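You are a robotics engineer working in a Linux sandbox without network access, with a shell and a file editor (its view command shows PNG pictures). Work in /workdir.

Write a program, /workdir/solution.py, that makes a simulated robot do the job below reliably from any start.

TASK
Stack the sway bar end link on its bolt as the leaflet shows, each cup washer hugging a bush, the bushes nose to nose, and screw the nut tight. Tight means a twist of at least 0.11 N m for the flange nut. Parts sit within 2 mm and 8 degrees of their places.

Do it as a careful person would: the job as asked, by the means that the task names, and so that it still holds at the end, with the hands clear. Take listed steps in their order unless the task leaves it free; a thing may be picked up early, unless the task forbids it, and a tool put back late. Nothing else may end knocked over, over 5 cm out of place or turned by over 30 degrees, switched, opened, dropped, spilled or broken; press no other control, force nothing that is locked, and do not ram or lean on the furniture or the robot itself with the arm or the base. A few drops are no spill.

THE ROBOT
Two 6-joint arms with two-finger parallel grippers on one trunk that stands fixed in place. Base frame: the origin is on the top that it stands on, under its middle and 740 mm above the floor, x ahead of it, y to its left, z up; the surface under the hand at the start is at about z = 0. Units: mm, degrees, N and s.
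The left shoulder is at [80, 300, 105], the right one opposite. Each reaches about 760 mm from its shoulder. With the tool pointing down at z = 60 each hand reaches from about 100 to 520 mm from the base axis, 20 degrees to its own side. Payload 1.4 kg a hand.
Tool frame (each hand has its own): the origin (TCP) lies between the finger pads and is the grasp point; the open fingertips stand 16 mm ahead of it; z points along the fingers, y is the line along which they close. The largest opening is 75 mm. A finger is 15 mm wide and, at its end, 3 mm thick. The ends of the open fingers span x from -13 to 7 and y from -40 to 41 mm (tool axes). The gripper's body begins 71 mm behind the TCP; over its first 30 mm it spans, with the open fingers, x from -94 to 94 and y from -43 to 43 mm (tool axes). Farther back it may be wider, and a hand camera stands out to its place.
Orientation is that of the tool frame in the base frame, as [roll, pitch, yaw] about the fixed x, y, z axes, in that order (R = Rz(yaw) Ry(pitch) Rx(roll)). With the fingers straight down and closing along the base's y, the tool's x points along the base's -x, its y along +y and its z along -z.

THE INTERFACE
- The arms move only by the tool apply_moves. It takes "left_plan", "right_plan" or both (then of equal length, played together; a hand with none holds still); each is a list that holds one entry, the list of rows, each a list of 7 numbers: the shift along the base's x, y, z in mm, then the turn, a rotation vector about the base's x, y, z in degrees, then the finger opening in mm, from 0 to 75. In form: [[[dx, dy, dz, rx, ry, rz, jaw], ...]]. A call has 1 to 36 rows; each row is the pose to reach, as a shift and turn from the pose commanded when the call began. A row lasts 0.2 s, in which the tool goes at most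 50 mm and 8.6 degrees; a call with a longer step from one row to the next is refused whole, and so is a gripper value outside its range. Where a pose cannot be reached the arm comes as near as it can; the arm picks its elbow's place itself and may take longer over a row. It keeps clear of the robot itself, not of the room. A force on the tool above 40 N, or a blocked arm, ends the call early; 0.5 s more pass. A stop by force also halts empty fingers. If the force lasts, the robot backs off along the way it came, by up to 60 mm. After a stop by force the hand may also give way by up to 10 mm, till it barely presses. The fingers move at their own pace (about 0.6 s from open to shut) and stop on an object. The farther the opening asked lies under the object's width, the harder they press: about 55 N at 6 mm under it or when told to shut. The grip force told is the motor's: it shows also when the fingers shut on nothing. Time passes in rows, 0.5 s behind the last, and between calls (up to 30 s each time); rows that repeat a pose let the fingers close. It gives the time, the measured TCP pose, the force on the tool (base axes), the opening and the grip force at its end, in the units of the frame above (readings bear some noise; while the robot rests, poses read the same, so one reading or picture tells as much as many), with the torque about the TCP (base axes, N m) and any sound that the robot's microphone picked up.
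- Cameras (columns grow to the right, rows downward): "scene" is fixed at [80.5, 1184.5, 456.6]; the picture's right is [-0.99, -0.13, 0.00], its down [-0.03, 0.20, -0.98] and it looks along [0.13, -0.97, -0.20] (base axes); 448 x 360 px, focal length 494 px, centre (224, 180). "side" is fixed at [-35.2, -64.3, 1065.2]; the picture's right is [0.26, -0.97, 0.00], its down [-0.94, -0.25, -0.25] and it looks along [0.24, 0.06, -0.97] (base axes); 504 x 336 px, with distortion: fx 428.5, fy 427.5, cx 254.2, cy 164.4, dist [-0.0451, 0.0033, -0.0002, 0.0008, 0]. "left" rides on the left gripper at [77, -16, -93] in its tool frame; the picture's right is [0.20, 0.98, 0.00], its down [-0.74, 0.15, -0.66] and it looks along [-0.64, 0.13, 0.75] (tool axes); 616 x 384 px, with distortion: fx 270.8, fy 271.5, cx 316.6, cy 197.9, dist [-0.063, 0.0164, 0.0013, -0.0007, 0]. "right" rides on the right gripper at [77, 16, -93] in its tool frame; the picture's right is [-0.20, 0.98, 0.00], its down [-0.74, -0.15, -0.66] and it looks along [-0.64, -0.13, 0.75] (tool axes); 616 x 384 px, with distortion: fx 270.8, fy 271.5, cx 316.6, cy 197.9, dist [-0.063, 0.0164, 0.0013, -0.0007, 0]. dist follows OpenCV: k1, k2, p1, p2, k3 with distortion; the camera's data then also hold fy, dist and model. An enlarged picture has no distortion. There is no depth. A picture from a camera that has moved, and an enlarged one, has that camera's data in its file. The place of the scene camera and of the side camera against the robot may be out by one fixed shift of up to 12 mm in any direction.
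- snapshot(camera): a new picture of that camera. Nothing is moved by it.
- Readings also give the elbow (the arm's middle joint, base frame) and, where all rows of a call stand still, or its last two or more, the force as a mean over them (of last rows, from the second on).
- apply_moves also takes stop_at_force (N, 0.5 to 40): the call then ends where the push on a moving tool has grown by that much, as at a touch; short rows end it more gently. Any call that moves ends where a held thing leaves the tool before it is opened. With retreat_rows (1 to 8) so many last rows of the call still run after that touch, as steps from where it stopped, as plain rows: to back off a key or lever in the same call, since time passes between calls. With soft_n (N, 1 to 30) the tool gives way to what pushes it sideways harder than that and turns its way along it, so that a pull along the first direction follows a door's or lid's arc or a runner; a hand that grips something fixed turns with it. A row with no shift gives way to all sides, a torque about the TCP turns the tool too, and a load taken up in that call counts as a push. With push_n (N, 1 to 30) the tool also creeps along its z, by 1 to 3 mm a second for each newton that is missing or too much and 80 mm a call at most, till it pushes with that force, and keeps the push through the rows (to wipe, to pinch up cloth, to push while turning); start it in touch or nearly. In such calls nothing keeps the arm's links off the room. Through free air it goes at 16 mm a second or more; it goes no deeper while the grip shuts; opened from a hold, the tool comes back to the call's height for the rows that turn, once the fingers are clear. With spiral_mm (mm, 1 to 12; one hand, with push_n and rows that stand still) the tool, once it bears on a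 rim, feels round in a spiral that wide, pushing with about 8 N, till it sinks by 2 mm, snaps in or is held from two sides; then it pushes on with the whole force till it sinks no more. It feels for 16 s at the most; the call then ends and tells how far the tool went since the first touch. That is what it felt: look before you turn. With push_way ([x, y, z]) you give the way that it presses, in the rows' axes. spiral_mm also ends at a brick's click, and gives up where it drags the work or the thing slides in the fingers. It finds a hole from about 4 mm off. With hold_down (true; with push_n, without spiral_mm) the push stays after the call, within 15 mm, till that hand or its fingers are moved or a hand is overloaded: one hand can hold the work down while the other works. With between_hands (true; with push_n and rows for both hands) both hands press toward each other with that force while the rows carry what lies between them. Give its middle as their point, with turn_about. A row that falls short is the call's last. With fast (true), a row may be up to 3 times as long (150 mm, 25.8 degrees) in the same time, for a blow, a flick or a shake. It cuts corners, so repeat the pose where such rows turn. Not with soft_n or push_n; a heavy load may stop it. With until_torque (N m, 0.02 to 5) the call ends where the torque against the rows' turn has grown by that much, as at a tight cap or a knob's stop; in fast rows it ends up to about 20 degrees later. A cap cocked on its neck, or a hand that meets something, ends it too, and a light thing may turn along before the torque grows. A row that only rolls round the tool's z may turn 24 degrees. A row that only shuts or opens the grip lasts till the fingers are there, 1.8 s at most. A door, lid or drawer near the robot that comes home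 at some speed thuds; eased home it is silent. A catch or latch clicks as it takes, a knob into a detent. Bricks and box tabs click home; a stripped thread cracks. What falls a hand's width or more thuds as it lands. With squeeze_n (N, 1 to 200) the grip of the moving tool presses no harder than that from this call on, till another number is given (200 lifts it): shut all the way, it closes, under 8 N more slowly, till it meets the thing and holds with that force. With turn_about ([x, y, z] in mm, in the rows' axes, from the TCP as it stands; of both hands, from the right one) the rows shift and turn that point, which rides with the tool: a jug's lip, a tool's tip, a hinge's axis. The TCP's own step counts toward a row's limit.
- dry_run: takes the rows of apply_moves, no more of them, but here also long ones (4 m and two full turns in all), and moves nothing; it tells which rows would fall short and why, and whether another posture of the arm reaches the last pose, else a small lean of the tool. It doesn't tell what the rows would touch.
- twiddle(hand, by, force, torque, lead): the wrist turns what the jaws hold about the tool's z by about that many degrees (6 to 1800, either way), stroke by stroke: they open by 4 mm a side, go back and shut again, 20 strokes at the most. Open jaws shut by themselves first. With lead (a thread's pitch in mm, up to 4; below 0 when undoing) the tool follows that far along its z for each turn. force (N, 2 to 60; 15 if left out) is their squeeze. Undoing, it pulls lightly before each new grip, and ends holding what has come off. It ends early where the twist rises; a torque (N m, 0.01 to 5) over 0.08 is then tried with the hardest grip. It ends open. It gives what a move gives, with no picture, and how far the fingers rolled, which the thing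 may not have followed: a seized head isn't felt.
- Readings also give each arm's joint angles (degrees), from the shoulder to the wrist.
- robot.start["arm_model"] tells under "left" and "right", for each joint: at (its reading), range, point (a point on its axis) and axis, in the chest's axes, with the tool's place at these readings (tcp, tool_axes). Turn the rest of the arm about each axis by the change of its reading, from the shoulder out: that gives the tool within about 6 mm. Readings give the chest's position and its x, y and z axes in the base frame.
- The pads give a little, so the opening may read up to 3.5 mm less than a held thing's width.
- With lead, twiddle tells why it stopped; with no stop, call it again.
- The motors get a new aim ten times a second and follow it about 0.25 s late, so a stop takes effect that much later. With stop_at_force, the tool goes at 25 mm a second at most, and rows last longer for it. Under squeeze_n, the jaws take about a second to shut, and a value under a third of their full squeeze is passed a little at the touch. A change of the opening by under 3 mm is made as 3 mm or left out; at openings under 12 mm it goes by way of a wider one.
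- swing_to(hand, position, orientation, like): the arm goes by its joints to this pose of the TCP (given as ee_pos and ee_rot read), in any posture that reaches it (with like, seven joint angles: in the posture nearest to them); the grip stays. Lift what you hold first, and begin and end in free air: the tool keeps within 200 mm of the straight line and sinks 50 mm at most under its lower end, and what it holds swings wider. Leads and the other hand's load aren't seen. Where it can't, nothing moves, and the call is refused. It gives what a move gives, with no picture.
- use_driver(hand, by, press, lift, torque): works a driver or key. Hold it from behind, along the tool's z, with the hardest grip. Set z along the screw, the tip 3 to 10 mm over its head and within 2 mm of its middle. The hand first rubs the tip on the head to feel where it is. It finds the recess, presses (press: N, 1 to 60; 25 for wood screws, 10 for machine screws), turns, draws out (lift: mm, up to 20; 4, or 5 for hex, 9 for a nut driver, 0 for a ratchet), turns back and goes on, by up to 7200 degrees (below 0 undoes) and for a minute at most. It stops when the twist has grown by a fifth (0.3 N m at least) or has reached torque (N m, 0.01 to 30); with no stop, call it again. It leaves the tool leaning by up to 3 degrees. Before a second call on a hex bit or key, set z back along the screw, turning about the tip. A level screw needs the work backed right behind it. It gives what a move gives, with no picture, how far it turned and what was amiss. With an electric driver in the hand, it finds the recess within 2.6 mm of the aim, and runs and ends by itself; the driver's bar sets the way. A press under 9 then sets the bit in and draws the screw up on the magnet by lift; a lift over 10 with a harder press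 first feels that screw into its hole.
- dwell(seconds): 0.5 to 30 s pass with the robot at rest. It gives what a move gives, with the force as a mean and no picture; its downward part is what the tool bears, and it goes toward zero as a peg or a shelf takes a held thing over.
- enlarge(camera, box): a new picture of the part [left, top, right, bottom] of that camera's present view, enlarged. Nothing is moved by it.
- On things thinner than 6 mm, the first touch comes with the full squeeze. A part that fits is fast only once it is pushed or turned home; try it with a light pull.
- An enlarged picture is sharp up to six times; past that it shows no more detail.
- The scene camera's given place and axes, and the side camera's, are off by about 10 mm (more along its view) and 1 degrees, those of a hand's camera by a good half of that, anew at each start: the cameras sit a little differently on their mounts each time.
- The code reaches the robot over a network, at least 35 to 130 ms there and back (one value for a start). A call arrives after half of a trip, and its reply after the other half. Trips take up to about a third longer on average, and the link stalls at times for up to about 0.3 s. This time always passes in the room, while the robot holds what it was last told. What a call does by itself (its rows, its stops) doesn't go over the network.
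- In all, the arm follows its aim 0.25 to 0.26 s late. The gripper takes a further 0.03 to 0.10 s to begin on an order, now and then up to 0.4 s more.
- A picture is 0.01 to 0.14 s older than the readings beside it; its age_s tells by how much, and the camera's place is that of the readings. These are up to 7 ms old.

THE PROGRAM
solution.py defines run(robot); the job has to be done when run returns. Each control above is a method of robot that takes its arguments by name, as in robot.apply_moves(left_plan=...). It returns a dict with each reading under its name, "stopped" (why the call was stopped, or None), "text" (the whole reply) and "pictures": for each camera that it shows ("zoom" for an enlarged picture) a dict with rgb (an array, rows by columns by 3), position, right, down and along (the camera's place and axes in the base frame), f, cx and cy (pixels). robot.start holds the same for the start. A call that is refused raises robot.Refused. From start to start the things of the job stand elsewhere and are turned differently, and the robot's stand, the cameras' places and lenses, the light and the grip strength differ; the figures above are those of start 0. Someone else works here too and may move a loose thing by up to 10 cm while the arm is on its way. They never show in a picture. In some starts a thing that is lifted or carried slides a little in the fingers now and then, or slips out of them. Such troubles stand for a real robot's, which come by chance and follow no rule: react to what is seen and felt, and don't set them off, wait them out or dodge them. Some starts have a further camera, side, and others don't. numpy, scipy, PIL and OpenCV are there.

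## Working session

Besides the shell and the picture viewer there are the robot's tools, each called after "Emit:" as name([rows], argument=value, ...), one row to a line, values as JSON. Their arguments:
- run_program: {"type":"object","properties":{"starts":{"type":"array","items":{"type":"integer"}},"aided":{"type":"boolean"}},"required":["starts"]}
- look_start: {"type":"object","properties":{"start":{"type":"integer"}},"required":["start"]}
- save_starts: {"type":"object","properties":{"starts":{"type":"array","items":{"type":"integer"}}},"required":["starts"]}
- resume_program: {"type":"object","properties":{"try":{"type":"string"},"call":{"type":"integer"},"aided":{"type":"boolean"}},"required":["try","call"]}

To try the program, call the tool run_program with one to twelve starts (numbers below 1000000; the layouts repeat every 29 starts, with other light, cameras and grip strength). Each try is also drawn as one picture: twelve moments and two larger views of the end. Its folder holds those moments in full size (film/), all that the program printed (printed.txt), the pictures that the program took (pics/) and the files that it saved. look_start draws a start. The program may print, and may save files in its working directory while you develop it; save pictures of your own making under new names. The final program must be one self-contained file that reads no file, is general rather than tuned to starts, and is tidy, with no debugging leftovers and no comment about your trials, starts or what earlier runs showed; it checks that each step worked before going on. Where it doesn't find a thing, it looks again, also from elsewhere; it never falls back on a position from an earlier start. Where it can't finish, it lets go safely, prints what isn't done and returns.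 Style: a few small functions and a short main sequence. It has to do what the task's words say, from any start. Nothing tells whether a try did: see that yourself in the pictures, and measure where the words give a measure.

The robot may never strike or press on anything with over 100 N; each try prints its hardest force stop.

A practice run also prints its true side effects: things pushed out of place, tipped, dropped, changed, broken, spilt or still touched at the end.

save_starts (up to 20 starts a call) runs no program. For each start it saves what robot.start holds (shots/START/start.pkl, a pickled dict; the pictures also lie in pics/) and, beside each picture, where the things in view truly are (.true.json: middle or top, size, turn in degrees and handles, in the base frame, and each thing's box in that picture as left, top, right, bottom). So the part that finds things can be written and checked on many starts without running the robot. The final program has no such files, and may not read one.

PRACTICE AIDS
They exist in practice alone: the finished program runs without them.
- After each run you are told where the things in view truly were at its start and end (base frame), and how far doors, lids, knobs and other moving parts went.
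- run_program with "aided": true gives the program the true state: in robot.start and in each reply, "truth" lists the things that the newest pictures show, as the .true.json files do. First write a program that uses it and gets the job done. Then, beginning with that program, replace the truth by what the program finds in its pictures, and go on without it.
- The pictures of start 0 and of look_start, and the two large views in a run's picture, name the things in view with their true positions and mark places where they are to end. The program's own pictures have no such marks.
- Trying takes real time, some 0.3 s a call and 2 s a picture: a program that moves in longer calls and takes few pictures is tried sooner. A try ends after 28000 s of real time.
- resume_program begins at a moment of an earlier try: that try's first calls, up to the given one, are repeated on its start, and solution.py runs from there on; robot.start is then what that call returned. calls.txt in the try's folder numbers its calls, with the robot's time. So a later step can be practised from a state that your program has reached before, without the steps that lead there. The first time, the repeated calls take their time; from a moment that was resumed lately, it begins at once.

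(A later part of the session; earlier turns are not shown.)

```bash
cd /workdir; mkdir -p dev; cat > dev/ls2.py <<'E'
import json,glob,pickle
ab={'blue link bush':'B','yellow link bush':'Y','flange nut':'N','spacer tube':'S','washer board':'WB','bush board':'BB','end link leaflet':'L','cup washer':'W'}
for s in range(29):
    th={}
    for f in glob.glob(f'shots/{s}/pics/*.true.json'):
        for t in json.load(open(f))['things']:
            th[(t['name'],tuple(t['centre']))]=t
    o=[]
    for k in sorted(th):
        t=th[k]; n=ab.get(t['name'],t['name']); c=t['centre']
        if n=='W': continue
        if n in 'BY' and c[2]==22 and t['tilt']==180: continue
        o.append(f"{n}({c[0]:.0f},{c[1]:.0f},{c[2]:.0f}"+(f" t{t['tilt']}" if t['tilt'] else '')+")")
    print(s,len(th),' '.join(o))
E
python3 dev/ls2.py
python3 - <<'E'
from PIL import Image
for k in range(2):
    im=Image.new('RGB',(504*3,336*3))
    for i in range(9):
        im.paste(Image.open(f'/workdir/shots/{k*9+i}/pics/000_side.png'),(504*(i%3),336*(i//3)))
    im.save(f'/workdir/dev/m{k}.png')
E
```

```text
0 13 B(384,-118,10) BB(263,-203,11) L(580,-142,133) N(241,60,6) S(238,-70,23) WB(330,190,15) Y(284,48,14 t82)
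1 13 B(250,12,14 t90) BB(324,-35,11) N(440,571,6) nylon cam(360,1005,13) S(204,35,23) WB(217,423,15) Y(199,-7,10)
2 13 B(224,-127,10) BB(355,-268,11) L(594,19,133) N(265,-80,11 t40) S(367,-12,23) WB(336,164,15) Y(434,-211,10 t180)
3 13 B(393,-49,10) BB(301,-202,11) L(571,-64,133) N(375,349,6) S(373,5,23) WB(201,72,15) Y(327,-381,10)
4 13 B(340,14,10) BB(366,-291,11) L(565,-43,133) N(299,-133,14) S(398,-85,23) WB(324,169,15) Y(217,-177,10)
5 13 B(425,210,10) BB(325,-60,11) N(359,247,6) nylon cam(360,1005,13) S(239,-69,23) WB(205,411,15) Y(415,-56,10)
6 13 B(359,-76,10) BB(307,-218,11) L(565,82,133) N(383,248,6) S(216,-31,23) WB(269,209,15) Y(340,73,10)
7 13 B(329,-418,10) BB(392,-271,11) L(520,64,133) N(162,247,6) S(336,48,8 t90) WB(325,200,15) Y(470,-278,10)
8 14 B(438,-438,10) BB(330,-323,11) L(587,-128,133) N(305,5,6) nylon cam(360,705,13) S(219,-382,23) WB(201,116,15) Y(313,-179,20 t11)
9 13 B(327,110,20 t12) BB(357,-165,11) L(553,63,133) N(262,214,18) S(401,51,23) WB(261,297,15) Y(221,-93,10)
10 13 B(216,-160,10) BB(313,-303,11) L(585,84,133) N(206,-94,6) S(418,-7,23) WB(272,132,15) Y(378,-28,10)
11 13 B(264,-109,10) BB(327,-264,11) L(562,-67,133) N(407,110,6) S(271,-394,23) WB(233,200,15) Y(200,4,10)
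12 13 B(375,189,10) BB(222,-28,11) N(396,435,6) nylon cam(360,1005,13) S(183,8,35) WB(198,385,15) Y(416,-142,10)
13 13 B(402,-87,10) BB(347,-298,11) L(571,88,133) N(225,-39,6) S(212,72,23) WB(337,209,15) Y(232,-307,10)
14 13 B(289,259,10) BB(193,-54,11) N(499,471,6) nylon cam(360,1005,13) S(356,271,23) WB(225,434,15) Y(271,94,10)
15 13 B(243,-252,10) BB(253,-145,11) L(499,158,133) N(236,-5,6) S(452,-178,23) WB(209,183,15) Y(298,5,14 t27)
16 13 B(300,-111,10) BB(368,-295,11) L(599,-17,133) N(236,-66,6) S(349,11,23) WB(247,241,15) Y(428,35,10)
17 12 B(313,-294,10) BB(366,-392,11) N(422,-14,6) S(231,-378,23) WB(195,111,15) Y(360,-231,10)
18 13 B(343,-409,10) BB(296,-273,11) L(553,-37,133) N(287,100,18) S(310,-143,23) WB(327,167,15) Y(349,-14,14 t31)
19 13 B(234,-318,22) BB(249,-334,11) L(583,-58,133) N(395,-27,6) S(426,-348,23) WB(249,163,15) Y(413,-245,10)
20 13 B(418,-291,10) BB(257,-287,11) L(581,-146,133) N(386,-55,6) S(432,-212,23) WB(186,126,15) Y(324,-203,15 t39)
21 13 B(234,-320,10) BB(325,-210,11) L(590,-63,133) N(442,-56,6) S(336,-87,23) WB(360,254,15) Y(428,-322,10)
22 12 B(426,-486,10) BB(240,-364,11) N(386,-86,6) S(433,-252,23) WB(278,124,15) Y(223,-88,10)
23 13 B(266,0,10) BB(362,-265,11) L(585,-53,133) N(378,96,6) S(204,-43,23) WB(266,140,15) Y(233,-418,10)
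24 13 B(158,-118,10) BB(253,-172,11) L(538,18,133) N(199,127,6) S(381,-6,23) WB(253,291,15) Y(358,-224,10)
25 13 B(396,-253,10) BB(322,-242,11) L(570,-56,133) N(351,370,6) S(314,-90,8 t90) WB(266,188,15) Y(412,-110,10)
26 14 B(256,-72,10) BB(278,-382,11) L(504,-56,133) N(287,-228,6) nylon cam(360,705,13) S(422,-383,23) WB(190,119,15) Y(361,-56,10)
27 13 B(204,-57,10) BB(345,-167,11) L(545,202,133) N(345,-23,6) S(274,-308,23) WB(239,326,15) Y(222,133,10)
28 13 B(148,-77,10) BB(261,-311,11) L(540,-23,133) N(119,13,6) S(197,-55,23) WB(336,143,15) Y(291,9,10)
```

View /workdir/dev/m0.png

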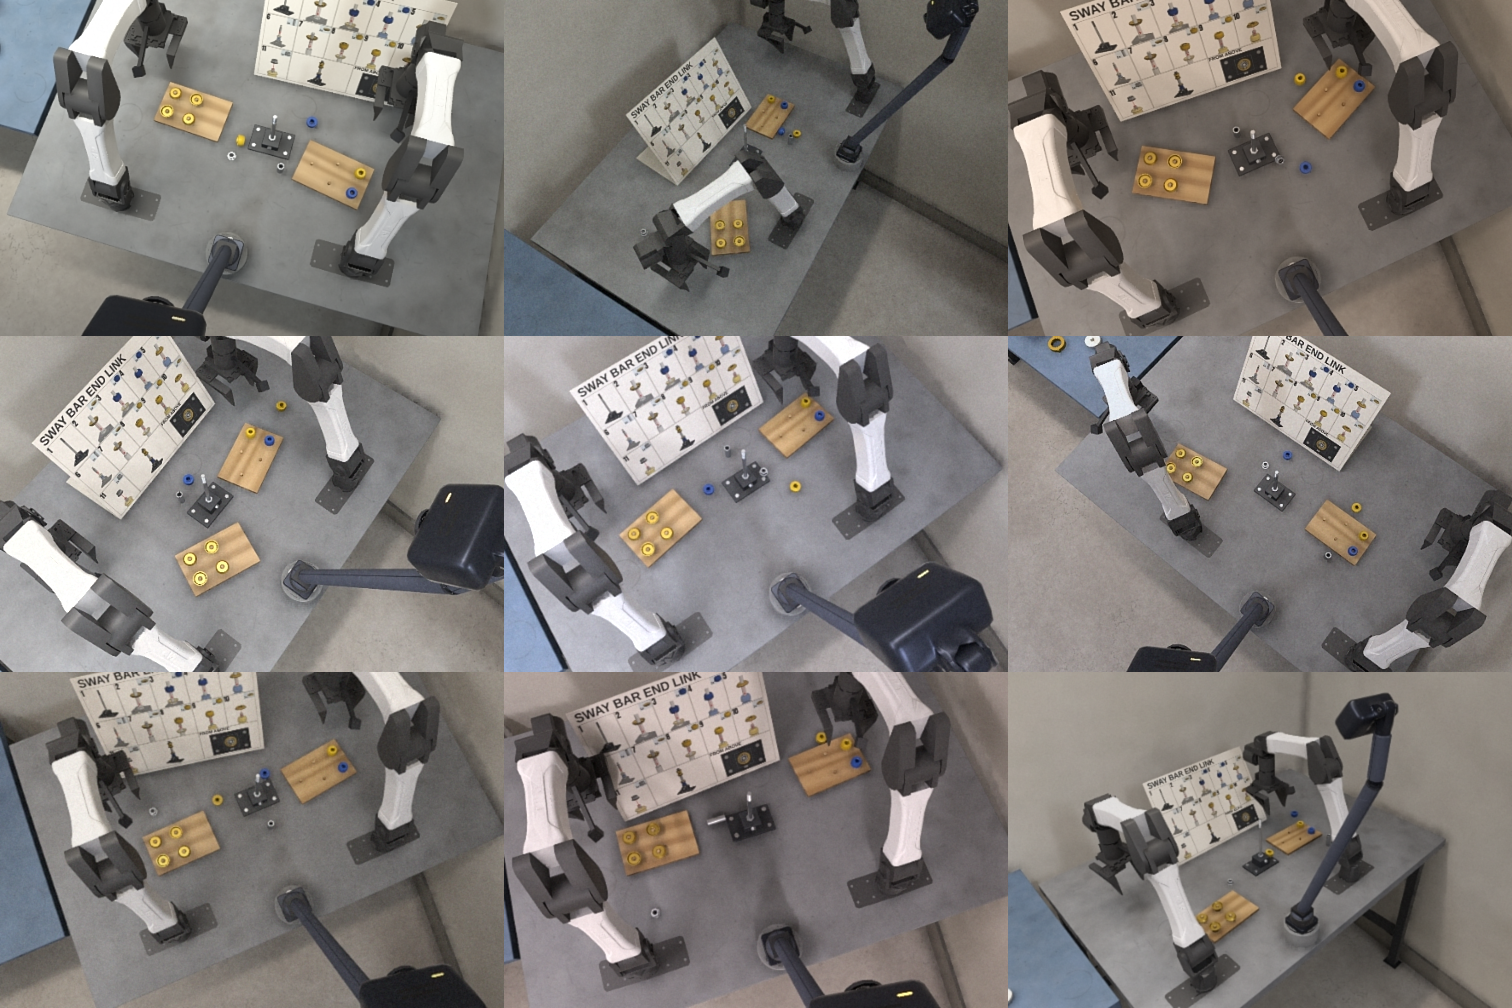

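```bash
cd /workdir; cat > solution.py <<'E'
import numpy as np
from PIL import Image
def run(robot):
    def z(cam,box,name):
        r=robot.enlarge(camera=cam,box=box)
        p=r['pictures']
        print(name,list(r.keys()),{c:{a:(b if a!='rgb' else b.shape) for a,b in q.items()} for c,q in p.items()})
        print(r['text'])
        Image.fromarray(p['zoom']['rgb']).save(name+'.png')
    z('side',[225,0,400,150],'leaf')
    z('side',[225,0,310,70],'leaf1')
    z('side',[290,0,375,70],'leaf2')
    z('side',[225,50,310,120],'leaf3')
    z('side',[290,60,375,130],'leaf4')
    z('side',[240,120,320,190],'bolt')
    r=robot.snapshot(camera='left'); print(r.keys(), r['text'])
    r=robot.apply_moves(left_plan=[[[0,0,10*i,0,0,0,75] for i in range(1,4)]]); print(r.keys(), r['text'], r['pictures'].keys())
E
```

```text
(no output)
```

Emit:
run_program(starts=[5])

```text
start 5: the program ran to its end; ended at 2 s after 8 calls; force stops 0; side effects: none; picture: runs/003_start5/film.png
truly, at the start (base frame, mm): cup washer middle [168.0, 466.0, 27.0], turned -81.0 degrees; blue link bush middle [425.0, 210.0, 10.0], turned 136.0 degrees; blue link bush middle [297.0, -120.0, 22.0], turned -90.0 degrees; cup washer middle [177.0, 407.0, 24.0], turned -81.0 degrees; spacer tube middle [239.0, -69.0, 23.0], turned 18.0 degrees; cup washer middle [232.0, 415.0, 27.0], turned -81.0 degrees; yellow link bush middle [415.0, -56.0, 10.0], turned -1.0 degrees; yellow link bush middle [353.0, -120.0, 22.0], turned -90.0 degrees; cup washer middle [223.0, 474.0, 24.0], turned -81.0 degrees; flange nut middle [359.0, 247.0, 6.0], turned -107.0 degrees; washer board middle [205.0, 411.0, 15.0], turned -81.0 degrees; bush board middle [325.0, -60.0, 11.0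], turned -90.0 degrees; nylon cam middle [360.0, 1005.0, 13.0], turned -90.0 degrees
truly, at the end (base frame, mm): cup washer middle [168.0, 466.0, 27.0], turned -81.0 degrees; blue link bush middle [425.0, 210.0, 10.0], turned 136.0 degrees; blue link bush middle [297.0, -120.0, 22.0], turned -90.0 degrees; cup washer middle [177.0, 407.0, 24.0], turned -81.0 degrees; spacer tube middle [239.0, -69.0, 23.0], turned 18.0 degrees; cup washer middle [232.0, 415.0, 27.0], turned -81.0 degrees; yellow link bush middle [415.0, -56.0, 10.0], turned -1.0 degrees; yellow link bush middle [353.0, -120.0, 22.0], turned -90.0 degrees; cup washer middle [223.0, 474.0, 24.0], turned -81.0 degrees; flange nut middle [359.0, 247.0, 6.0], turned -107.0 degrees; washer board middle [205.0, 411.0, 15.0], turned -81.0 degrees; bush board middle [325.0, -60.0, 11.0], turned -90.0 degrees; nylon cam middle [360.0, 1005.0, 13.0], turned -90.0 degrees
59, 'rgb': (332, 504, 3)}}
4.62 times; it has an f, cx and cy of its own
leaf3 ['stopped', 'text', '4.70 times; it has an f, cx and cy of its own', 'pictures'] {'zoom': {'position': array([   2.9,   -6. , 1154.8]), 'right': array([ 0.6133, -0.7898,  0.    ]), 'down': array([-0.7615, -0.5913, -0.2654]), 'along': array([ 0.2096,  0.1628, -0.9641]), 'f': 1838.9, 'cx': 189.4, 'cy': 540.7, 'age_s': 0.097, 'rgb': (332, 504, 3)}}
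4.70 times; it has an f, cx and cy of its own
leaf4 ['stopped', 'text', '4.68 times; it has an f, cx and cy of its own', 'pictures'] {'zoom': {'position': array([   2.9,   -6. , 1154.8]), 'right': array([ 0.6133, -0.7898,  0.    ]), 'down': array([-0.7615, -0.5913, -0.2654]), 'along': array([ 0.2096,  0.1628, -0.9641]), 'f': 1832.2, 'cx': -116.3, 'cy': 493.1, 'age_s': 0.057, 'rgb': (332, 504, 3)}}
4.68 times; it has an f, cx and cy of its own
bolt ['stopped', 'text', '4.72 times; it has an f, cx and cy of its own', 'pictures'] {'zoom': {'position': array([   2.9,   -6. , 1154.8]), 'right': array([ 0.6133, -0.7898,  0.    ]), 'down': array([-0.7615, -0.5913, -0.2654]), 'along': array([ 0.2096,  0.1628, -0.9641]), 'f': 1847.8, 'cx': 130.0, 'cy': 210.4, 'age_s': 0.094, 'rgb': (332, 504, 3)}}
4.72 times; it has an f, cx and cy of its own
dict_keys(['stopped', 'text', 'taken', 'pictures']) taken
dict_keys(['stopped', 'text', 'clock', 'left_ee_pos', 'left_ee_rot', 'left_ft_force', 'left_torque', 'left_gripper_width', 'left_grasp_force', 'left_joint angles', 'left_elbow', 'right_ee_pos', 'right_ee_rot', 'right_ft_force', 'right_torque', 'right_gripper_width', 'right_grasp_force', 'right_joint angles', 'right_elbow', "left joints allow a turn about the tool's z of", 'chest position', 'chest axes', 'pictures']) clock: 2.3
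left_ee_pos: [195.6, 629.3, 141.6]
left_ee_rot: [178.7, 0.4, -179.5]
left_ft_force: [0.0, -2.1, -0.4]
left_torque: [0.02, -0.04, -0.01]
left_gripper_width: 75.0
left_grasp_force: 0.0
left_joint angles: [-61.3, 22.2, 0.0, 74.2, 82.3, 90.2, -60.8]
left_elbow: [117.1, 404.9, 349.0]
right_ee_pos: [399.1, -293.8, 121.4]
right_ee_rot: [179.3, -0.9, 179.5]
right_ft_force: [1.2, 0.2, 0.8]
right_torque: [0.01, 0.0, -0.01]
right_gripper_width: 75.0
right_grasp_force: 0.1
right_joint angles: [0.6, 25.9, 0.0, 73.8, 81.3, 89.3, 1.1]
right_elbow: [195.0, -299.2, 342.8]
left joints allow a turn about the tool's z of: [50.0, -190.0]
chest position: [0.0, -0.1, 105.0]
chest axes: [[1.0, 0.0, 0.0], [0.0, 1.0, 0.0], [0.0, 0.0, 1.0]] dict_keys([])
```

```bash
cd /workdir; ls -R runs | head -50; cat runs/003_start5/calls.txt
```

```text
runs:
003_start5

runs/003_start5:
bolt.png
calls.txt
film
film.png
leaf.png
leaf1.png
leaf2.png
leaf3.png
leaf4.png
pics
printed.txt
solution.py

runs/003_start5/film:
00_0s.png
01_0s.png
02_0s.png
03_0s.png
04_0s.png
05_0s.png
06_2s.png
07_2s.png
08_2s.png
09_2s.png
10_2s.png
11_2s.png

runs/003_start5/pics:
000_left.json
000_left.png
000_right.json
000_right.png
000_scene.json
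000_scene.png
000_side.json
000_side.png
001_zoom.json
001_zoom.png
002_zoom.json
002_zoom.png
003_zoom.json
003_zoom.png
004_zoom.json
004_zoom.png
005_zoom.json
005_zoom.png
1 0.1 s enlarge
2 0.2 s enlarge
3 0.4 s enlarge
4 0.6 s enlarge
5 0.8 s enlarge
6 0.9 s enlarge
7 1.1 s snapshot
8 2.3 s apply_moves
```

View /workdir/runs/003_start5/film.png

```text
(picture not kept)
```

```bash
cd /workdir; python3 - <<'E'
from PIL import Image
im=Image.new('RGB',(504*3,336*2))
for i,n in enumerate(['leaf','leaf1','leaf2','leaf3','leaf4','bolt']):
    im.paste(Image.open(f'runs/003_start5/{n}.png'),(504*(i%3),336*(i//3)))
im.save('dev/m.png')
E
```

```text
(no output)
```

View /workdir/dev/m.png

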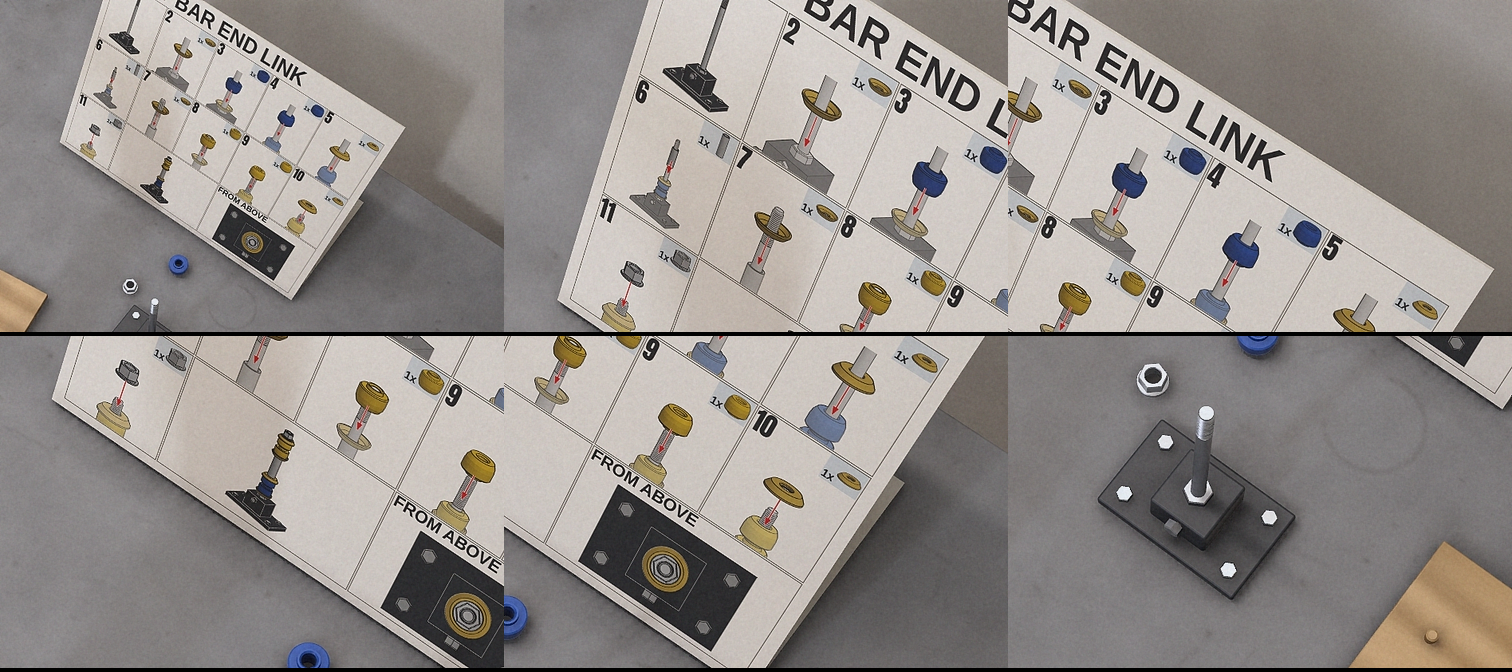

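```bash
cd /workdir; cat > dev/kin.py <<'E'
import numpy as np, pickle
from scipy.spatial.transform import Rotation as Rot
def rot(v): return Rot.from_rotvec(v).as_matrix()
class Kin:
    J=[0,1,3,4,5,6]
    def __init__(s,start,side):
        m=start['arm_model'][side]
        s.q0=np.array(m['at'])[s.J]; s.rng=np.array(m['range'])[s.J]
        s.pt=np.array(m['point'])[s.J]+start['chest position']; s.ax=np.array(m['axis'])[s.J]
        s.ax/=np.linalg.norm(s.ax,axis=1)[:,None]
        s.p0=np.array(m['tcp'])+start['chest position']; s.R0=Rot.from_matrix(np.array(m['tool_axes']).T).as_matrix()
    def fk(s,q,jac=False):
        R=np.eye(3);t=np.zeros(3);A=[];P=[]
        for a,p,d in zip(s.ax,s.pt,np.radians(q-s.q0)):
            A.append(R@a);P.append(R@p+t)
            Q=rot(a*d); t=R@(p-Q@p)+t; R=R@Q
        p=R@s.p0+t; R=R@s.R0
        if jac:
            A=np.array(A);P=np.array(P)
            return p,R,np.vstack([np.cross(A,p-P).T,A.T])
        return p,R
    def ik(s,p,R,q=None):
        if q is None:
            q=s.q0.copy(); q[:]=[0,25,76,79,90,0]
            az=np.degrees(np.arctan2(p[1]-s.pt[0][1],p[0]-s.pt[0][0])); q[0]=az*s.ax[0][2]
        q=q.copy()
        for i in range(40):
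            pp,RR,J=s.fk(q,True)
            e=np.r_[p-pp,200*Rot.from_matrix(R@RR.T).as_rotvec()]
            if np.linalg.norm(e)<.01:break
            J[3:]*=200
            d=np.linalg.solve(J.T@J+25*np.eye(6),J.T@e)
            q+=np.degrees(d*min(1,.5/np.abs(d).max()))
        return q,np.linalg.norm(e)
DOWN=np.diag([-1.,1,-1])
def ori(yaw,lean=0):
    return Rot.from_euler('z',yaw,degrees=True).as_matrix()@Rot.from_euler('y',-lean,degrees=True).as_matrix()@DOWN
if __name__=='__main__':
    d=pickle.load(open('shots/0/start.pkl','rb'))
    k=Kin(d,'left')
    print(k.fk(np.array([-61.3, 22.2, 74.2, 82.3, 90.2, -60.8])))
    for z in (15,150,170,190,210):
        print('z',z)
        for lean in (0,10,20,30,40):
            ok=[]
            for r in range(60,700,10):
                q,e=k.ik(np.array([60+r,300,z]),ori(0,lean))
                if e<1 and (q>k.rng[:,0]).all() and (q<k.rng[:,1]).all(): ok.append(r)
            print('  lean',lean,ok[:1],ok[-1:],len(ok))
E
python3 dev/kin.py
python3 - <<'E'
from PIL import Image
im=Image.new('RGB',(504*3,336*3))
for i in range(9):
    im.paste(Image.open(f'/workdir/shots/{[12,14,17,22,26,27,13,21,28][i]}/pics/000_side.png'),(504*(i%3),336*(i//3)))
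im.save(f'/workdir/dev/m.png')
E
```

```text
(array([195.75678957, 628.97020726, 141.17722582]), array([[-0.99993044, -0.00891655,  0.00772049],
       [-0.00874826,  0.99972921,  0.02156338],
       [-0.00791067,  0.02149434, -0.99973767]]))
z 15
  lean 0 [60] [460] 41
  lean 10 [60] [510] 46
  lean 20 [60] [550] 50
  lean 30 [60] [600] 55
  lean 40 [110] [640] 54
z 150
  lean 0 [110] [340] 24
  lean 10 [80] [420] 35
  lean 20 [70] [490] 43
  lean 30 [60] [540] 49
  lean 40 [60] [590] 54
z 170
  lean 0 [160] [290] 14
  lean 10 [110] [400] 30
  lean 20 [80] [470] 40
  lean 30 [60] [520] 47
  lean 40 [60] [570] 52
z 190
  lean 0 [] [] 0
  lean 10 [140] [370] 24
  lean 20 [100] [450] 36
  lean 30 [80] [510] 44
  lean 40 [60] [560] 51
z 210
  lean 0 [] [] 0
  lean 10 [190] [310] 13
  lean 20 [120] [430] 32
  lean 30 [90] [490] 41
  lean 40 [70] [540] 48
```

View /workdir/dev/m.png

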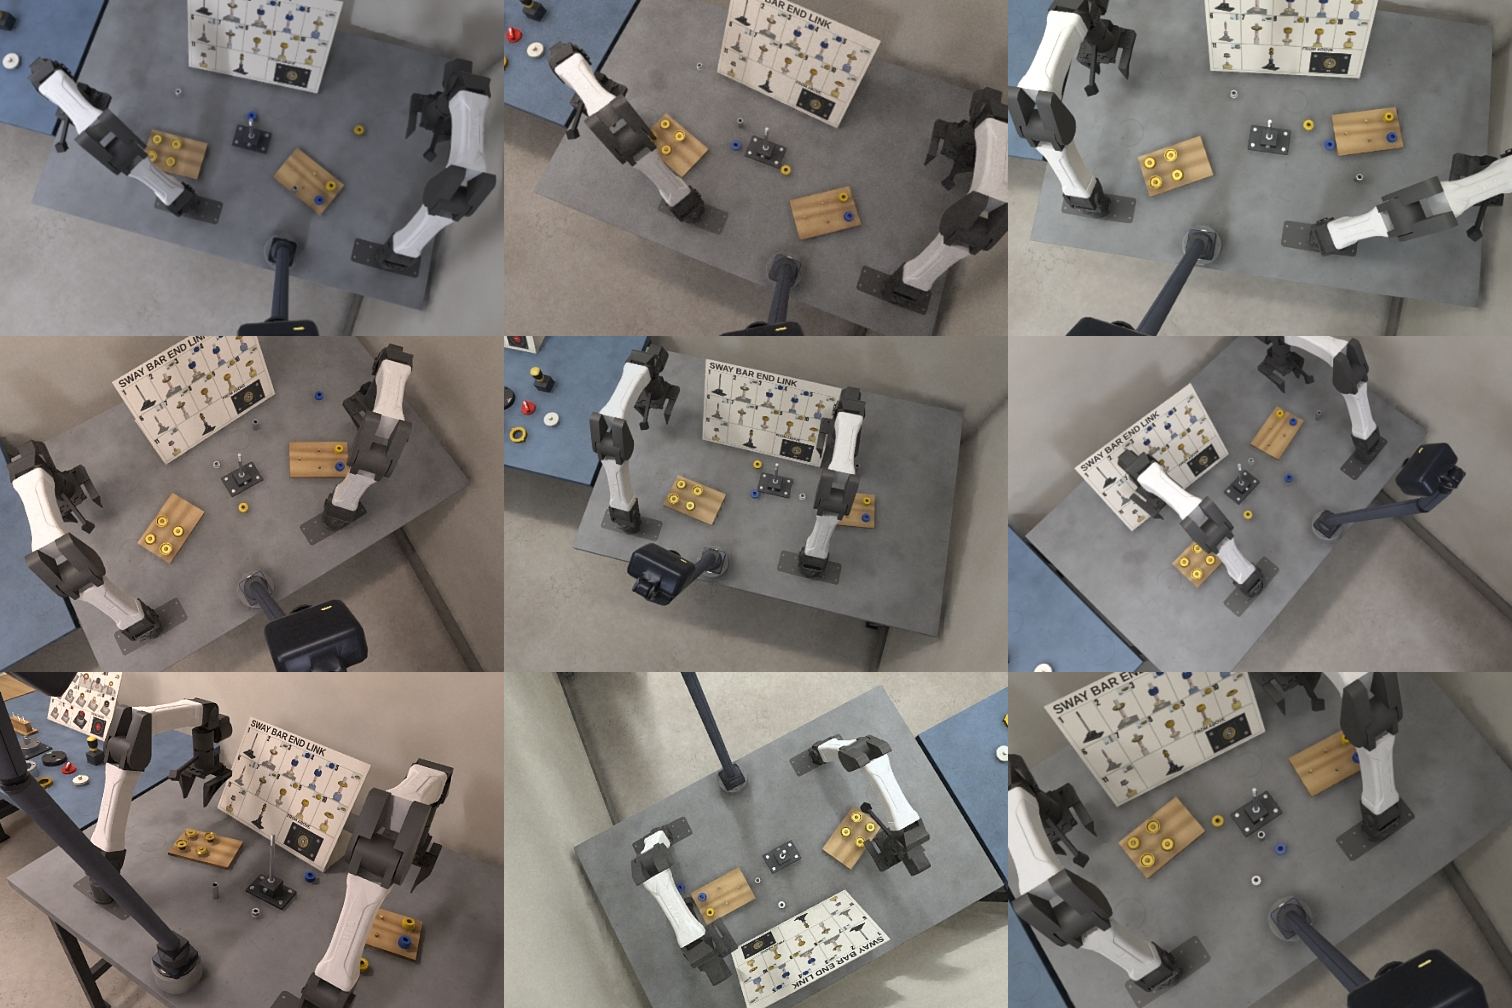

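```bash
cd /workdir; cat > dev/cam.py <<'E'
import numpy as np, cv2, json
def load(path):
    p=json.load(open(path+'.json')); p['rgb']=cv2.imread(path+'.png')[:,:,::-1].copy(); return p
class Cam:
    def __init__(s,p):
        s.rgb=p['rgb']; s.c=np.array(p['position'],float); R=np.array([p['right'],p['down'],p['along']],float)
        u,_,v=np.linalg.svd(R); s.R=u@v
        s.K=np.array([[p['f'],0,p['cx']],[0,p.get('fy',p['f']),p['cy']],[0,0,1.]]); s.d=np.array(p.get('dist',[0]*5),float)
    def proj(s,P):
        P=np.asarray(P,float); X=(P.reshape(-1,3)-s.c)@s.R.T
        return cv2.projectPoints(X,np.zeros(3),np.zeros(3),s.K,s.d)[0].reshape(P.shape[:-1]+(2,))
    def ray(s,uv):
        uv=np.asarray(uv,float); n=cv2.undistortPoints(uv.reshape(-1,1,2),s.K,s.d).reshape(-1,2)
        r=np.c_[n,np.ones(len(n))]@s.R; r/=np.linalg.norm(r,axis=1)[:,None]
        return r.reshape(uv.shape[:-1]+(3,))
    def onz(s,uv,z):
        r=s.ray(uv); return s.c+r*((z-s.c[2])/r[...,2:])
def tri(cams,uvs):
    A=np.zeros((3,3));b=np.zeros(3)
    for c,uv in zip(cams,uvs):
        r=c.ray(uv);M=np.eye(3)-np.outer(r,r);A+=M;b+=M@c.c
    return np.linalg.solve(A,b)
E
cat > dev/mont.py <<'E'
import sys
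from PIL import Image
cols=int(sys.argv[1]); fs=sys.argv[2:]
sc=1
if fs[0].startswith('x'): sc=float(fs[0][1:]); fs=fs[1:]
ims=[Image.open(f).convert('RGB') for f in fs]
if sc!=1: ims=[i.resize((int(i.width*sc),int(i.height*sc)),Image.LANCZOS) for i in ims]
w=max(i.width for i in ims);h=max(i.height for i in ims)
im=Image.new('RGB',(w*cols,h*((len(ims)+cols-1)//cols)))
for i,a in enumerate(ims): im.paste(a,(w*(i%cols),h*(i//cols)))
im.save('/workdir/dev/m.png')
E
cd dev; python3 - <<'E'
from cam import *
a=Cam(load('../shots/0/pics/000_side'));b=Cam(load('../shots/0/pics/000_scene'))
print(tri([a,b],[(276,116),(209,188)]), a.onz((272,141),8))
E
cd ..; cat > dev/lib0.py <<'E'
import numpy as np, json
from PIL import Image
from scipy.spatial.transform import Rotation as Rot
DOWN=np.diag([-1.,1,-1])
def ori(yaw,lean=0):
    return Rot.from_euler('z',yaw,degrees=True).as_matrix()@Rot.from_euler('y',-lean,degrees=True).as_matrix()@DOWN
class Arm:
    def __init__(s,robot,side):
        s.robot=robot;s.side=side;s.take(robot.start);s.cp=s.p.copy();s.cR=s.R.copy();s.jaw=75
        s.base=np.array([60,300 if side=='left' else -300.,0])
    def take(s,r):
        s.r=r;s.p=np.array(r[s.side+'_ee_pos']);s.R=Rot.from_euler('xyz',r[s.side+'_ee_rot'],degrees=True).as_matrix()
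        s.q=np.array(r[s.side+'_joint angles'])[[0,1,3,4,5,6]];s.f=np.array(r[s.side+'_ft_force']);s.w=r[s.side+'_gripper_width']
    def az(s,p): return np.degrees(np.arctan2(p[1]-s.base[1],p[0]-s.base[0]))
    def rows(s,rows,**kw):
        r=s.robot.apply_moves(**{s.side+'_plan':[[[float(x) for x in w] for w in rows]]},**kw);s.take(r)
        s.cp=s.cp+np.array(rows[-1][:3]);s.cR=Rot.from_rotvec(np.array(rows[-1][3:6]),degrees=True).as_matrix()@s.cR;s.jaw=rows[-1][6]
        return r
    def go(s,p,R=None,jaw=None,step=30,hold=0,**kw):
        R=s.cR if R is None else R;jaw=s.jaw if jaw is None else jaw
        d=np.array(p)-s.cp;v=Rot.from_matrix(R@s.cR.T).as_rotvec(degrees=True)
        n=int(max(1,np.ceil(np.linalg.norm(d)/step),np.ceil(np.linalg.norm(v)/7)))
        return s.rows([[*(d*min(1,i/n)),*(v*min(1,i/n)),jaw] for i in range(1,n+1+hold)],**kw)
    def err(s): return np.round(s.p-s.cp,1),np.round(Rot.from_matrix(s.R@s.cR.T).as_rotvec(degrees=True),1),s.f
def zoom(robot,side,box): return robot.enlarge(camera=side,box=[int(x) for x in box])['pictures']['zoom']
E
cat dev/lib0.py > solution.py; cat >> solution.py <<'E'
def run(robot):
    L=Arm(robot,'left');R=Arm(robot,'right')
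    b=np.array([315,-25,0.])
    for A in (L,R):
        A.go(A.cp+[0,0,60],ori(0,10));print(A.err())
        robot.snapshot(camera=A.side)
    def near(A,back,z,lean):
        az=A.az(b);u=np.array([np.cos(np.radians(az)),np.sin(np.radians(az)),0])
        r=A.go(b-back*u+[0,0,z],ori(az,lean));print(A.err(),A.q,r['stopped'])
    near(L,100,230,25); robot.snapshot(camera='left')
    near(R,150,200,35); robot.snapshot(camera='right')
    near(L,0,230,25); robot.snapshot(camera='left'); robot.snapshot(camera='right')
    near(R,200,140,60); robot.snapshot(camera='right')
    L.go(L.cp,jaw=30,hold=3); robot.snapshot(camera='left'); robot.snapshot(camera='right')
    L.go(L.cp,jaw=0,hold=3); robot.snapshot(camera='left'); robot.snapshot(camera='right')
    robot.snapshot(camera='scene')
    print(L.r['text'])
E
```

```text
[286.39301797 -26.03295271 189.76276475] [297.14550124 -23.78504922   8.        ]
```

Emit:
run_program(starts=[0], aided=true)

```text
start 0: the program ran to its end; ended at 14 s after 20 calls; force stops 0; side effects: none; picture: runs/004_start0/film.png
truly, at the start (base frame, mm): cup washer middle [306.0, 252.0, 27.0], turned -94.0 degrees; blue link bush middle [384.0, -118.0, 10.0], turned -152.0 degrees; blue link bush middle [224.0, -257.0, 22.0], turned -100.0 degrees; cup washer middle [302.0, 192.0, 24.0], turned -94.0 degrees; spacer tube middle [238.0, -70.0, 23.0], turned -84.0 degrees; cup washer middle [358.0, 188.0, 27.0], turned -94.0 degrees; yellow link bush middle [284.0, 48.0, 14.0], turned 17.0 degrees; yellow link bush middle [280.0, -267.0, 22.0], turned -100.0 degrees; cup washer middle [362.0, 248.0, 24.0], turned -94.0 degrees; flange nut middle [241.0, 60.0, 6.0], turned -175.0 degrees; washer board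 middle [330.0, 190.0, 15.0], turned -94.0 degrees; bush board middle [263.0, -203.0, 11.0], turned -100.0 degrees; end link leaflet middle [580.0, -142.0, 133.0], turned -88.0 degrees
truly, at the end (base frame, mm): cup washer middle [306.0, 252.0, 27.0], turned -94.0 degrees; blue link bush middle [384.0, -118.0, 10.0], turned -152.0 degrees; blue link bush middle [224.0, -257.0, 22.0], turned -100.0 degrees; cup washer middle [302.0, 192.0, 24.0], turned -94.0 degrees; spacer tube middle [238.0, -70.0, 23.0], turned -84.0 degrees; cup washer middle [358.0, 188.0, 27.0], turned -94.0 degrees; yellow link bush middle [284.0, 48.0, 14.0], turned 17.0 degrees; yellow link bush middle [280.0, -267.0, 22.0], turned -100.0 degrees; cup washer middle [362.0, 248.0, 24.0], turned -94.0 degrees; flange nut middle [241.0, 60.0, 6.0], turned -175.0 degrees; bush board middle [263.0, -203.0, 11.0], turned -100.0 degrees; washer board middle [330.0, 190.0, 15.0], turned -94.0 degrees; end link leaflet middle [580.0, -142.0, 133.0], turned -88.0 degrees
(array([ 0.5,  0.5, -8.1]), array([-0.2,  1.1, -0. ]), array([-1.3,  0.2, -1.6]))
(array([-0.4, -0.7, -5.8]), array([ 0.5,  1. , -0.1]), array([-1.1, -0.6, -2.1]))
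(array([-2.2,  3.4, -1.2]), array([ 0.1,  0.5, -0. ]), array([-0.3,  0.1,  0.7])) [51.6 -0.8 82.  74.2 89.6 -0.1] None
(array([-0.2, -0. ,  0.2]), array([-0.3,  0.5,  0.2]), array([0.7, 0. , 1.1])) [ 4.700e+01 -2.980e+01  1.128e+02  6.240e+01  8.970e+01 -1.000e-01] None
(array([-0.6,  0.3,  1.4]), array([-0.9, -0.3, -0. ]), array([-2.1,  2.4, -3.7])) [51.8 23.5 52.  78.7 89.7  0. ] None
(array([12. , 11.8, 20.6]), array([-6.3,  6. , -0.3]), array([-0.5,  0.2,  1.8])) [ 4.690e+01 -5.700e+01  1.383e+02  4.740e+01  9.000e+01  1.000e-01] None
clock: 13.6
left_ee_pos: [315.6, -25.4, 230.2]
left_ee_rot: [-179.7, 25.6, 128.3]
left_ft_force: [0.1, -1.0, -0.5]
left_mean force: [-0.1, -0.11, 0.01]
left_torque: [-0.02, -0.02, 0.0]
left_gripper_width: 0.0
left_grasp_force: 41.1
left_joint angles: [51.7, 24.0, 0.0, 51.4, 79.0, 89.6, 0.0]
left_elbow: [139.0, 200.0, 346.0]
right_ee_pos: [191.0, -160.1, 160.3]
right_ee_rot: [179.9, 51.2, -133.3]
right_ft_force: [-0.2, 1.3, 0.9]
right_mean force: [-0.79, 0.72, 1.16]
right_torque: [-0.02, 0.01, -0.03]
right_gripper_width: 74.9
right_grasp_force: 0.1
right_joint angles: [46.9, -57.0, 0.0, 138.4, 47.4, 90.0, 0.1]
right_elbow: [-77.9, -446.9, 249.1]
left joints allow a turn about the tool's z of: [120.0, -120.0]
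chest position: [0.1, -0.1, 105.0]
chest axes: [[1.0, 0.0, 0.0], [0.0, 1.0, 0.0], [0.0, 0.0, 1.0]]
```

```bash
cd /workdir; ls runs/004_start0/pics | tr '\n' ' '; cd runs/004_start0/pics; python3 /workdir/dev/mont.py 3 $(ls *.png | grep -v ^000 | head -12)
```

```text
000_left.json 000_left.png 000_right.json 000_right.png 000_scene.json 000_scene.png 000_side.json 000_side.png 002_left.json 002_left.png 004_right.json 004_right.png 006_left.json 006_left.png 009_right.json 009_right.png 011_left.json 011_left.png 012_right.json 012_right.png 014_right.json 014_right.png 016_left.json 016_left.png 017_right.json 017_right.png 020_left.json 020_left.png 021_right.json 021_right.png 022_scene.json 022_scene.png 
```

View /workdir/dev/m.png

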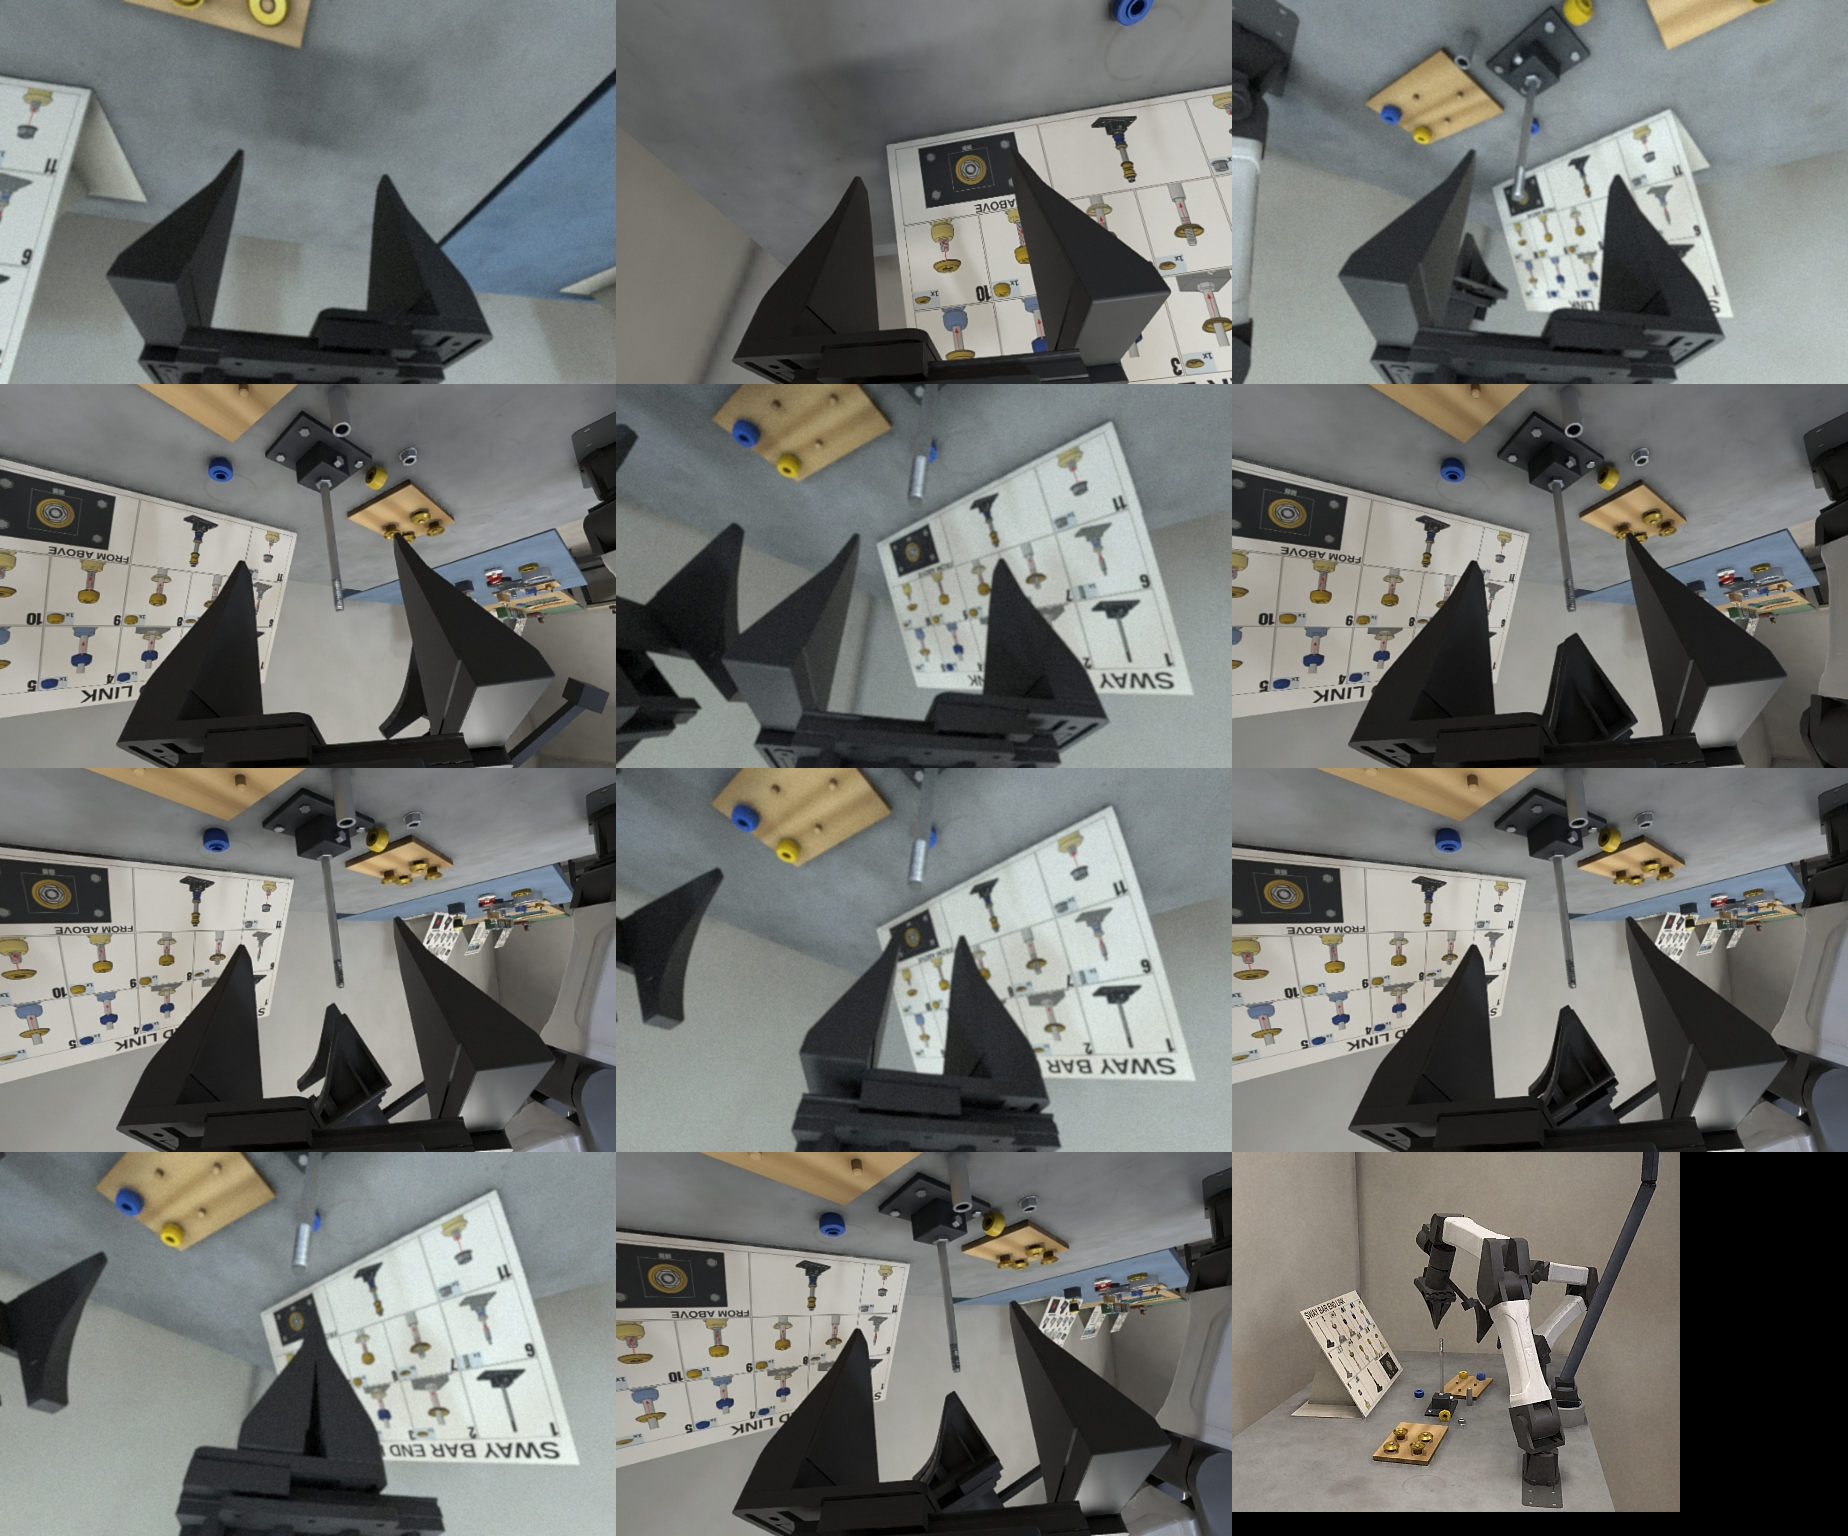

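Emit:
save_starts(starts=[29,31,58,60,1002,1007])

```text
shots/29: start.pkl, pics/000_scene.true.json, pics/000_right.true.json, pics/000_left.true.json, pics/000_side.true.json
shots/31: start.pkl, pics/000_scene.true.json, pics/000_right.true.json, pics/000_left.true.json, pics/000_side.true.json
shots/58: start.pkl, pics/000_scene.true.json, pics/000_right.true.json, pics/000_left.true.json, pics/000_side.true.json
shots/60: start.pkl, pics/000_scene.true.json, pics/000_right.true.json, pics/000_left.true.json, pics/000_side.true.json
shots/1002: start.pkl, pics/000_scene.true.json, pics/000_right.true.json, pics/000_left.true.json, pics/000_side.true.json
shots/1007: start.pkl, pics/000_scene.true.json, pics/000_right.true.json, pics/000_left.true.json, pics/000_side.true.json
```

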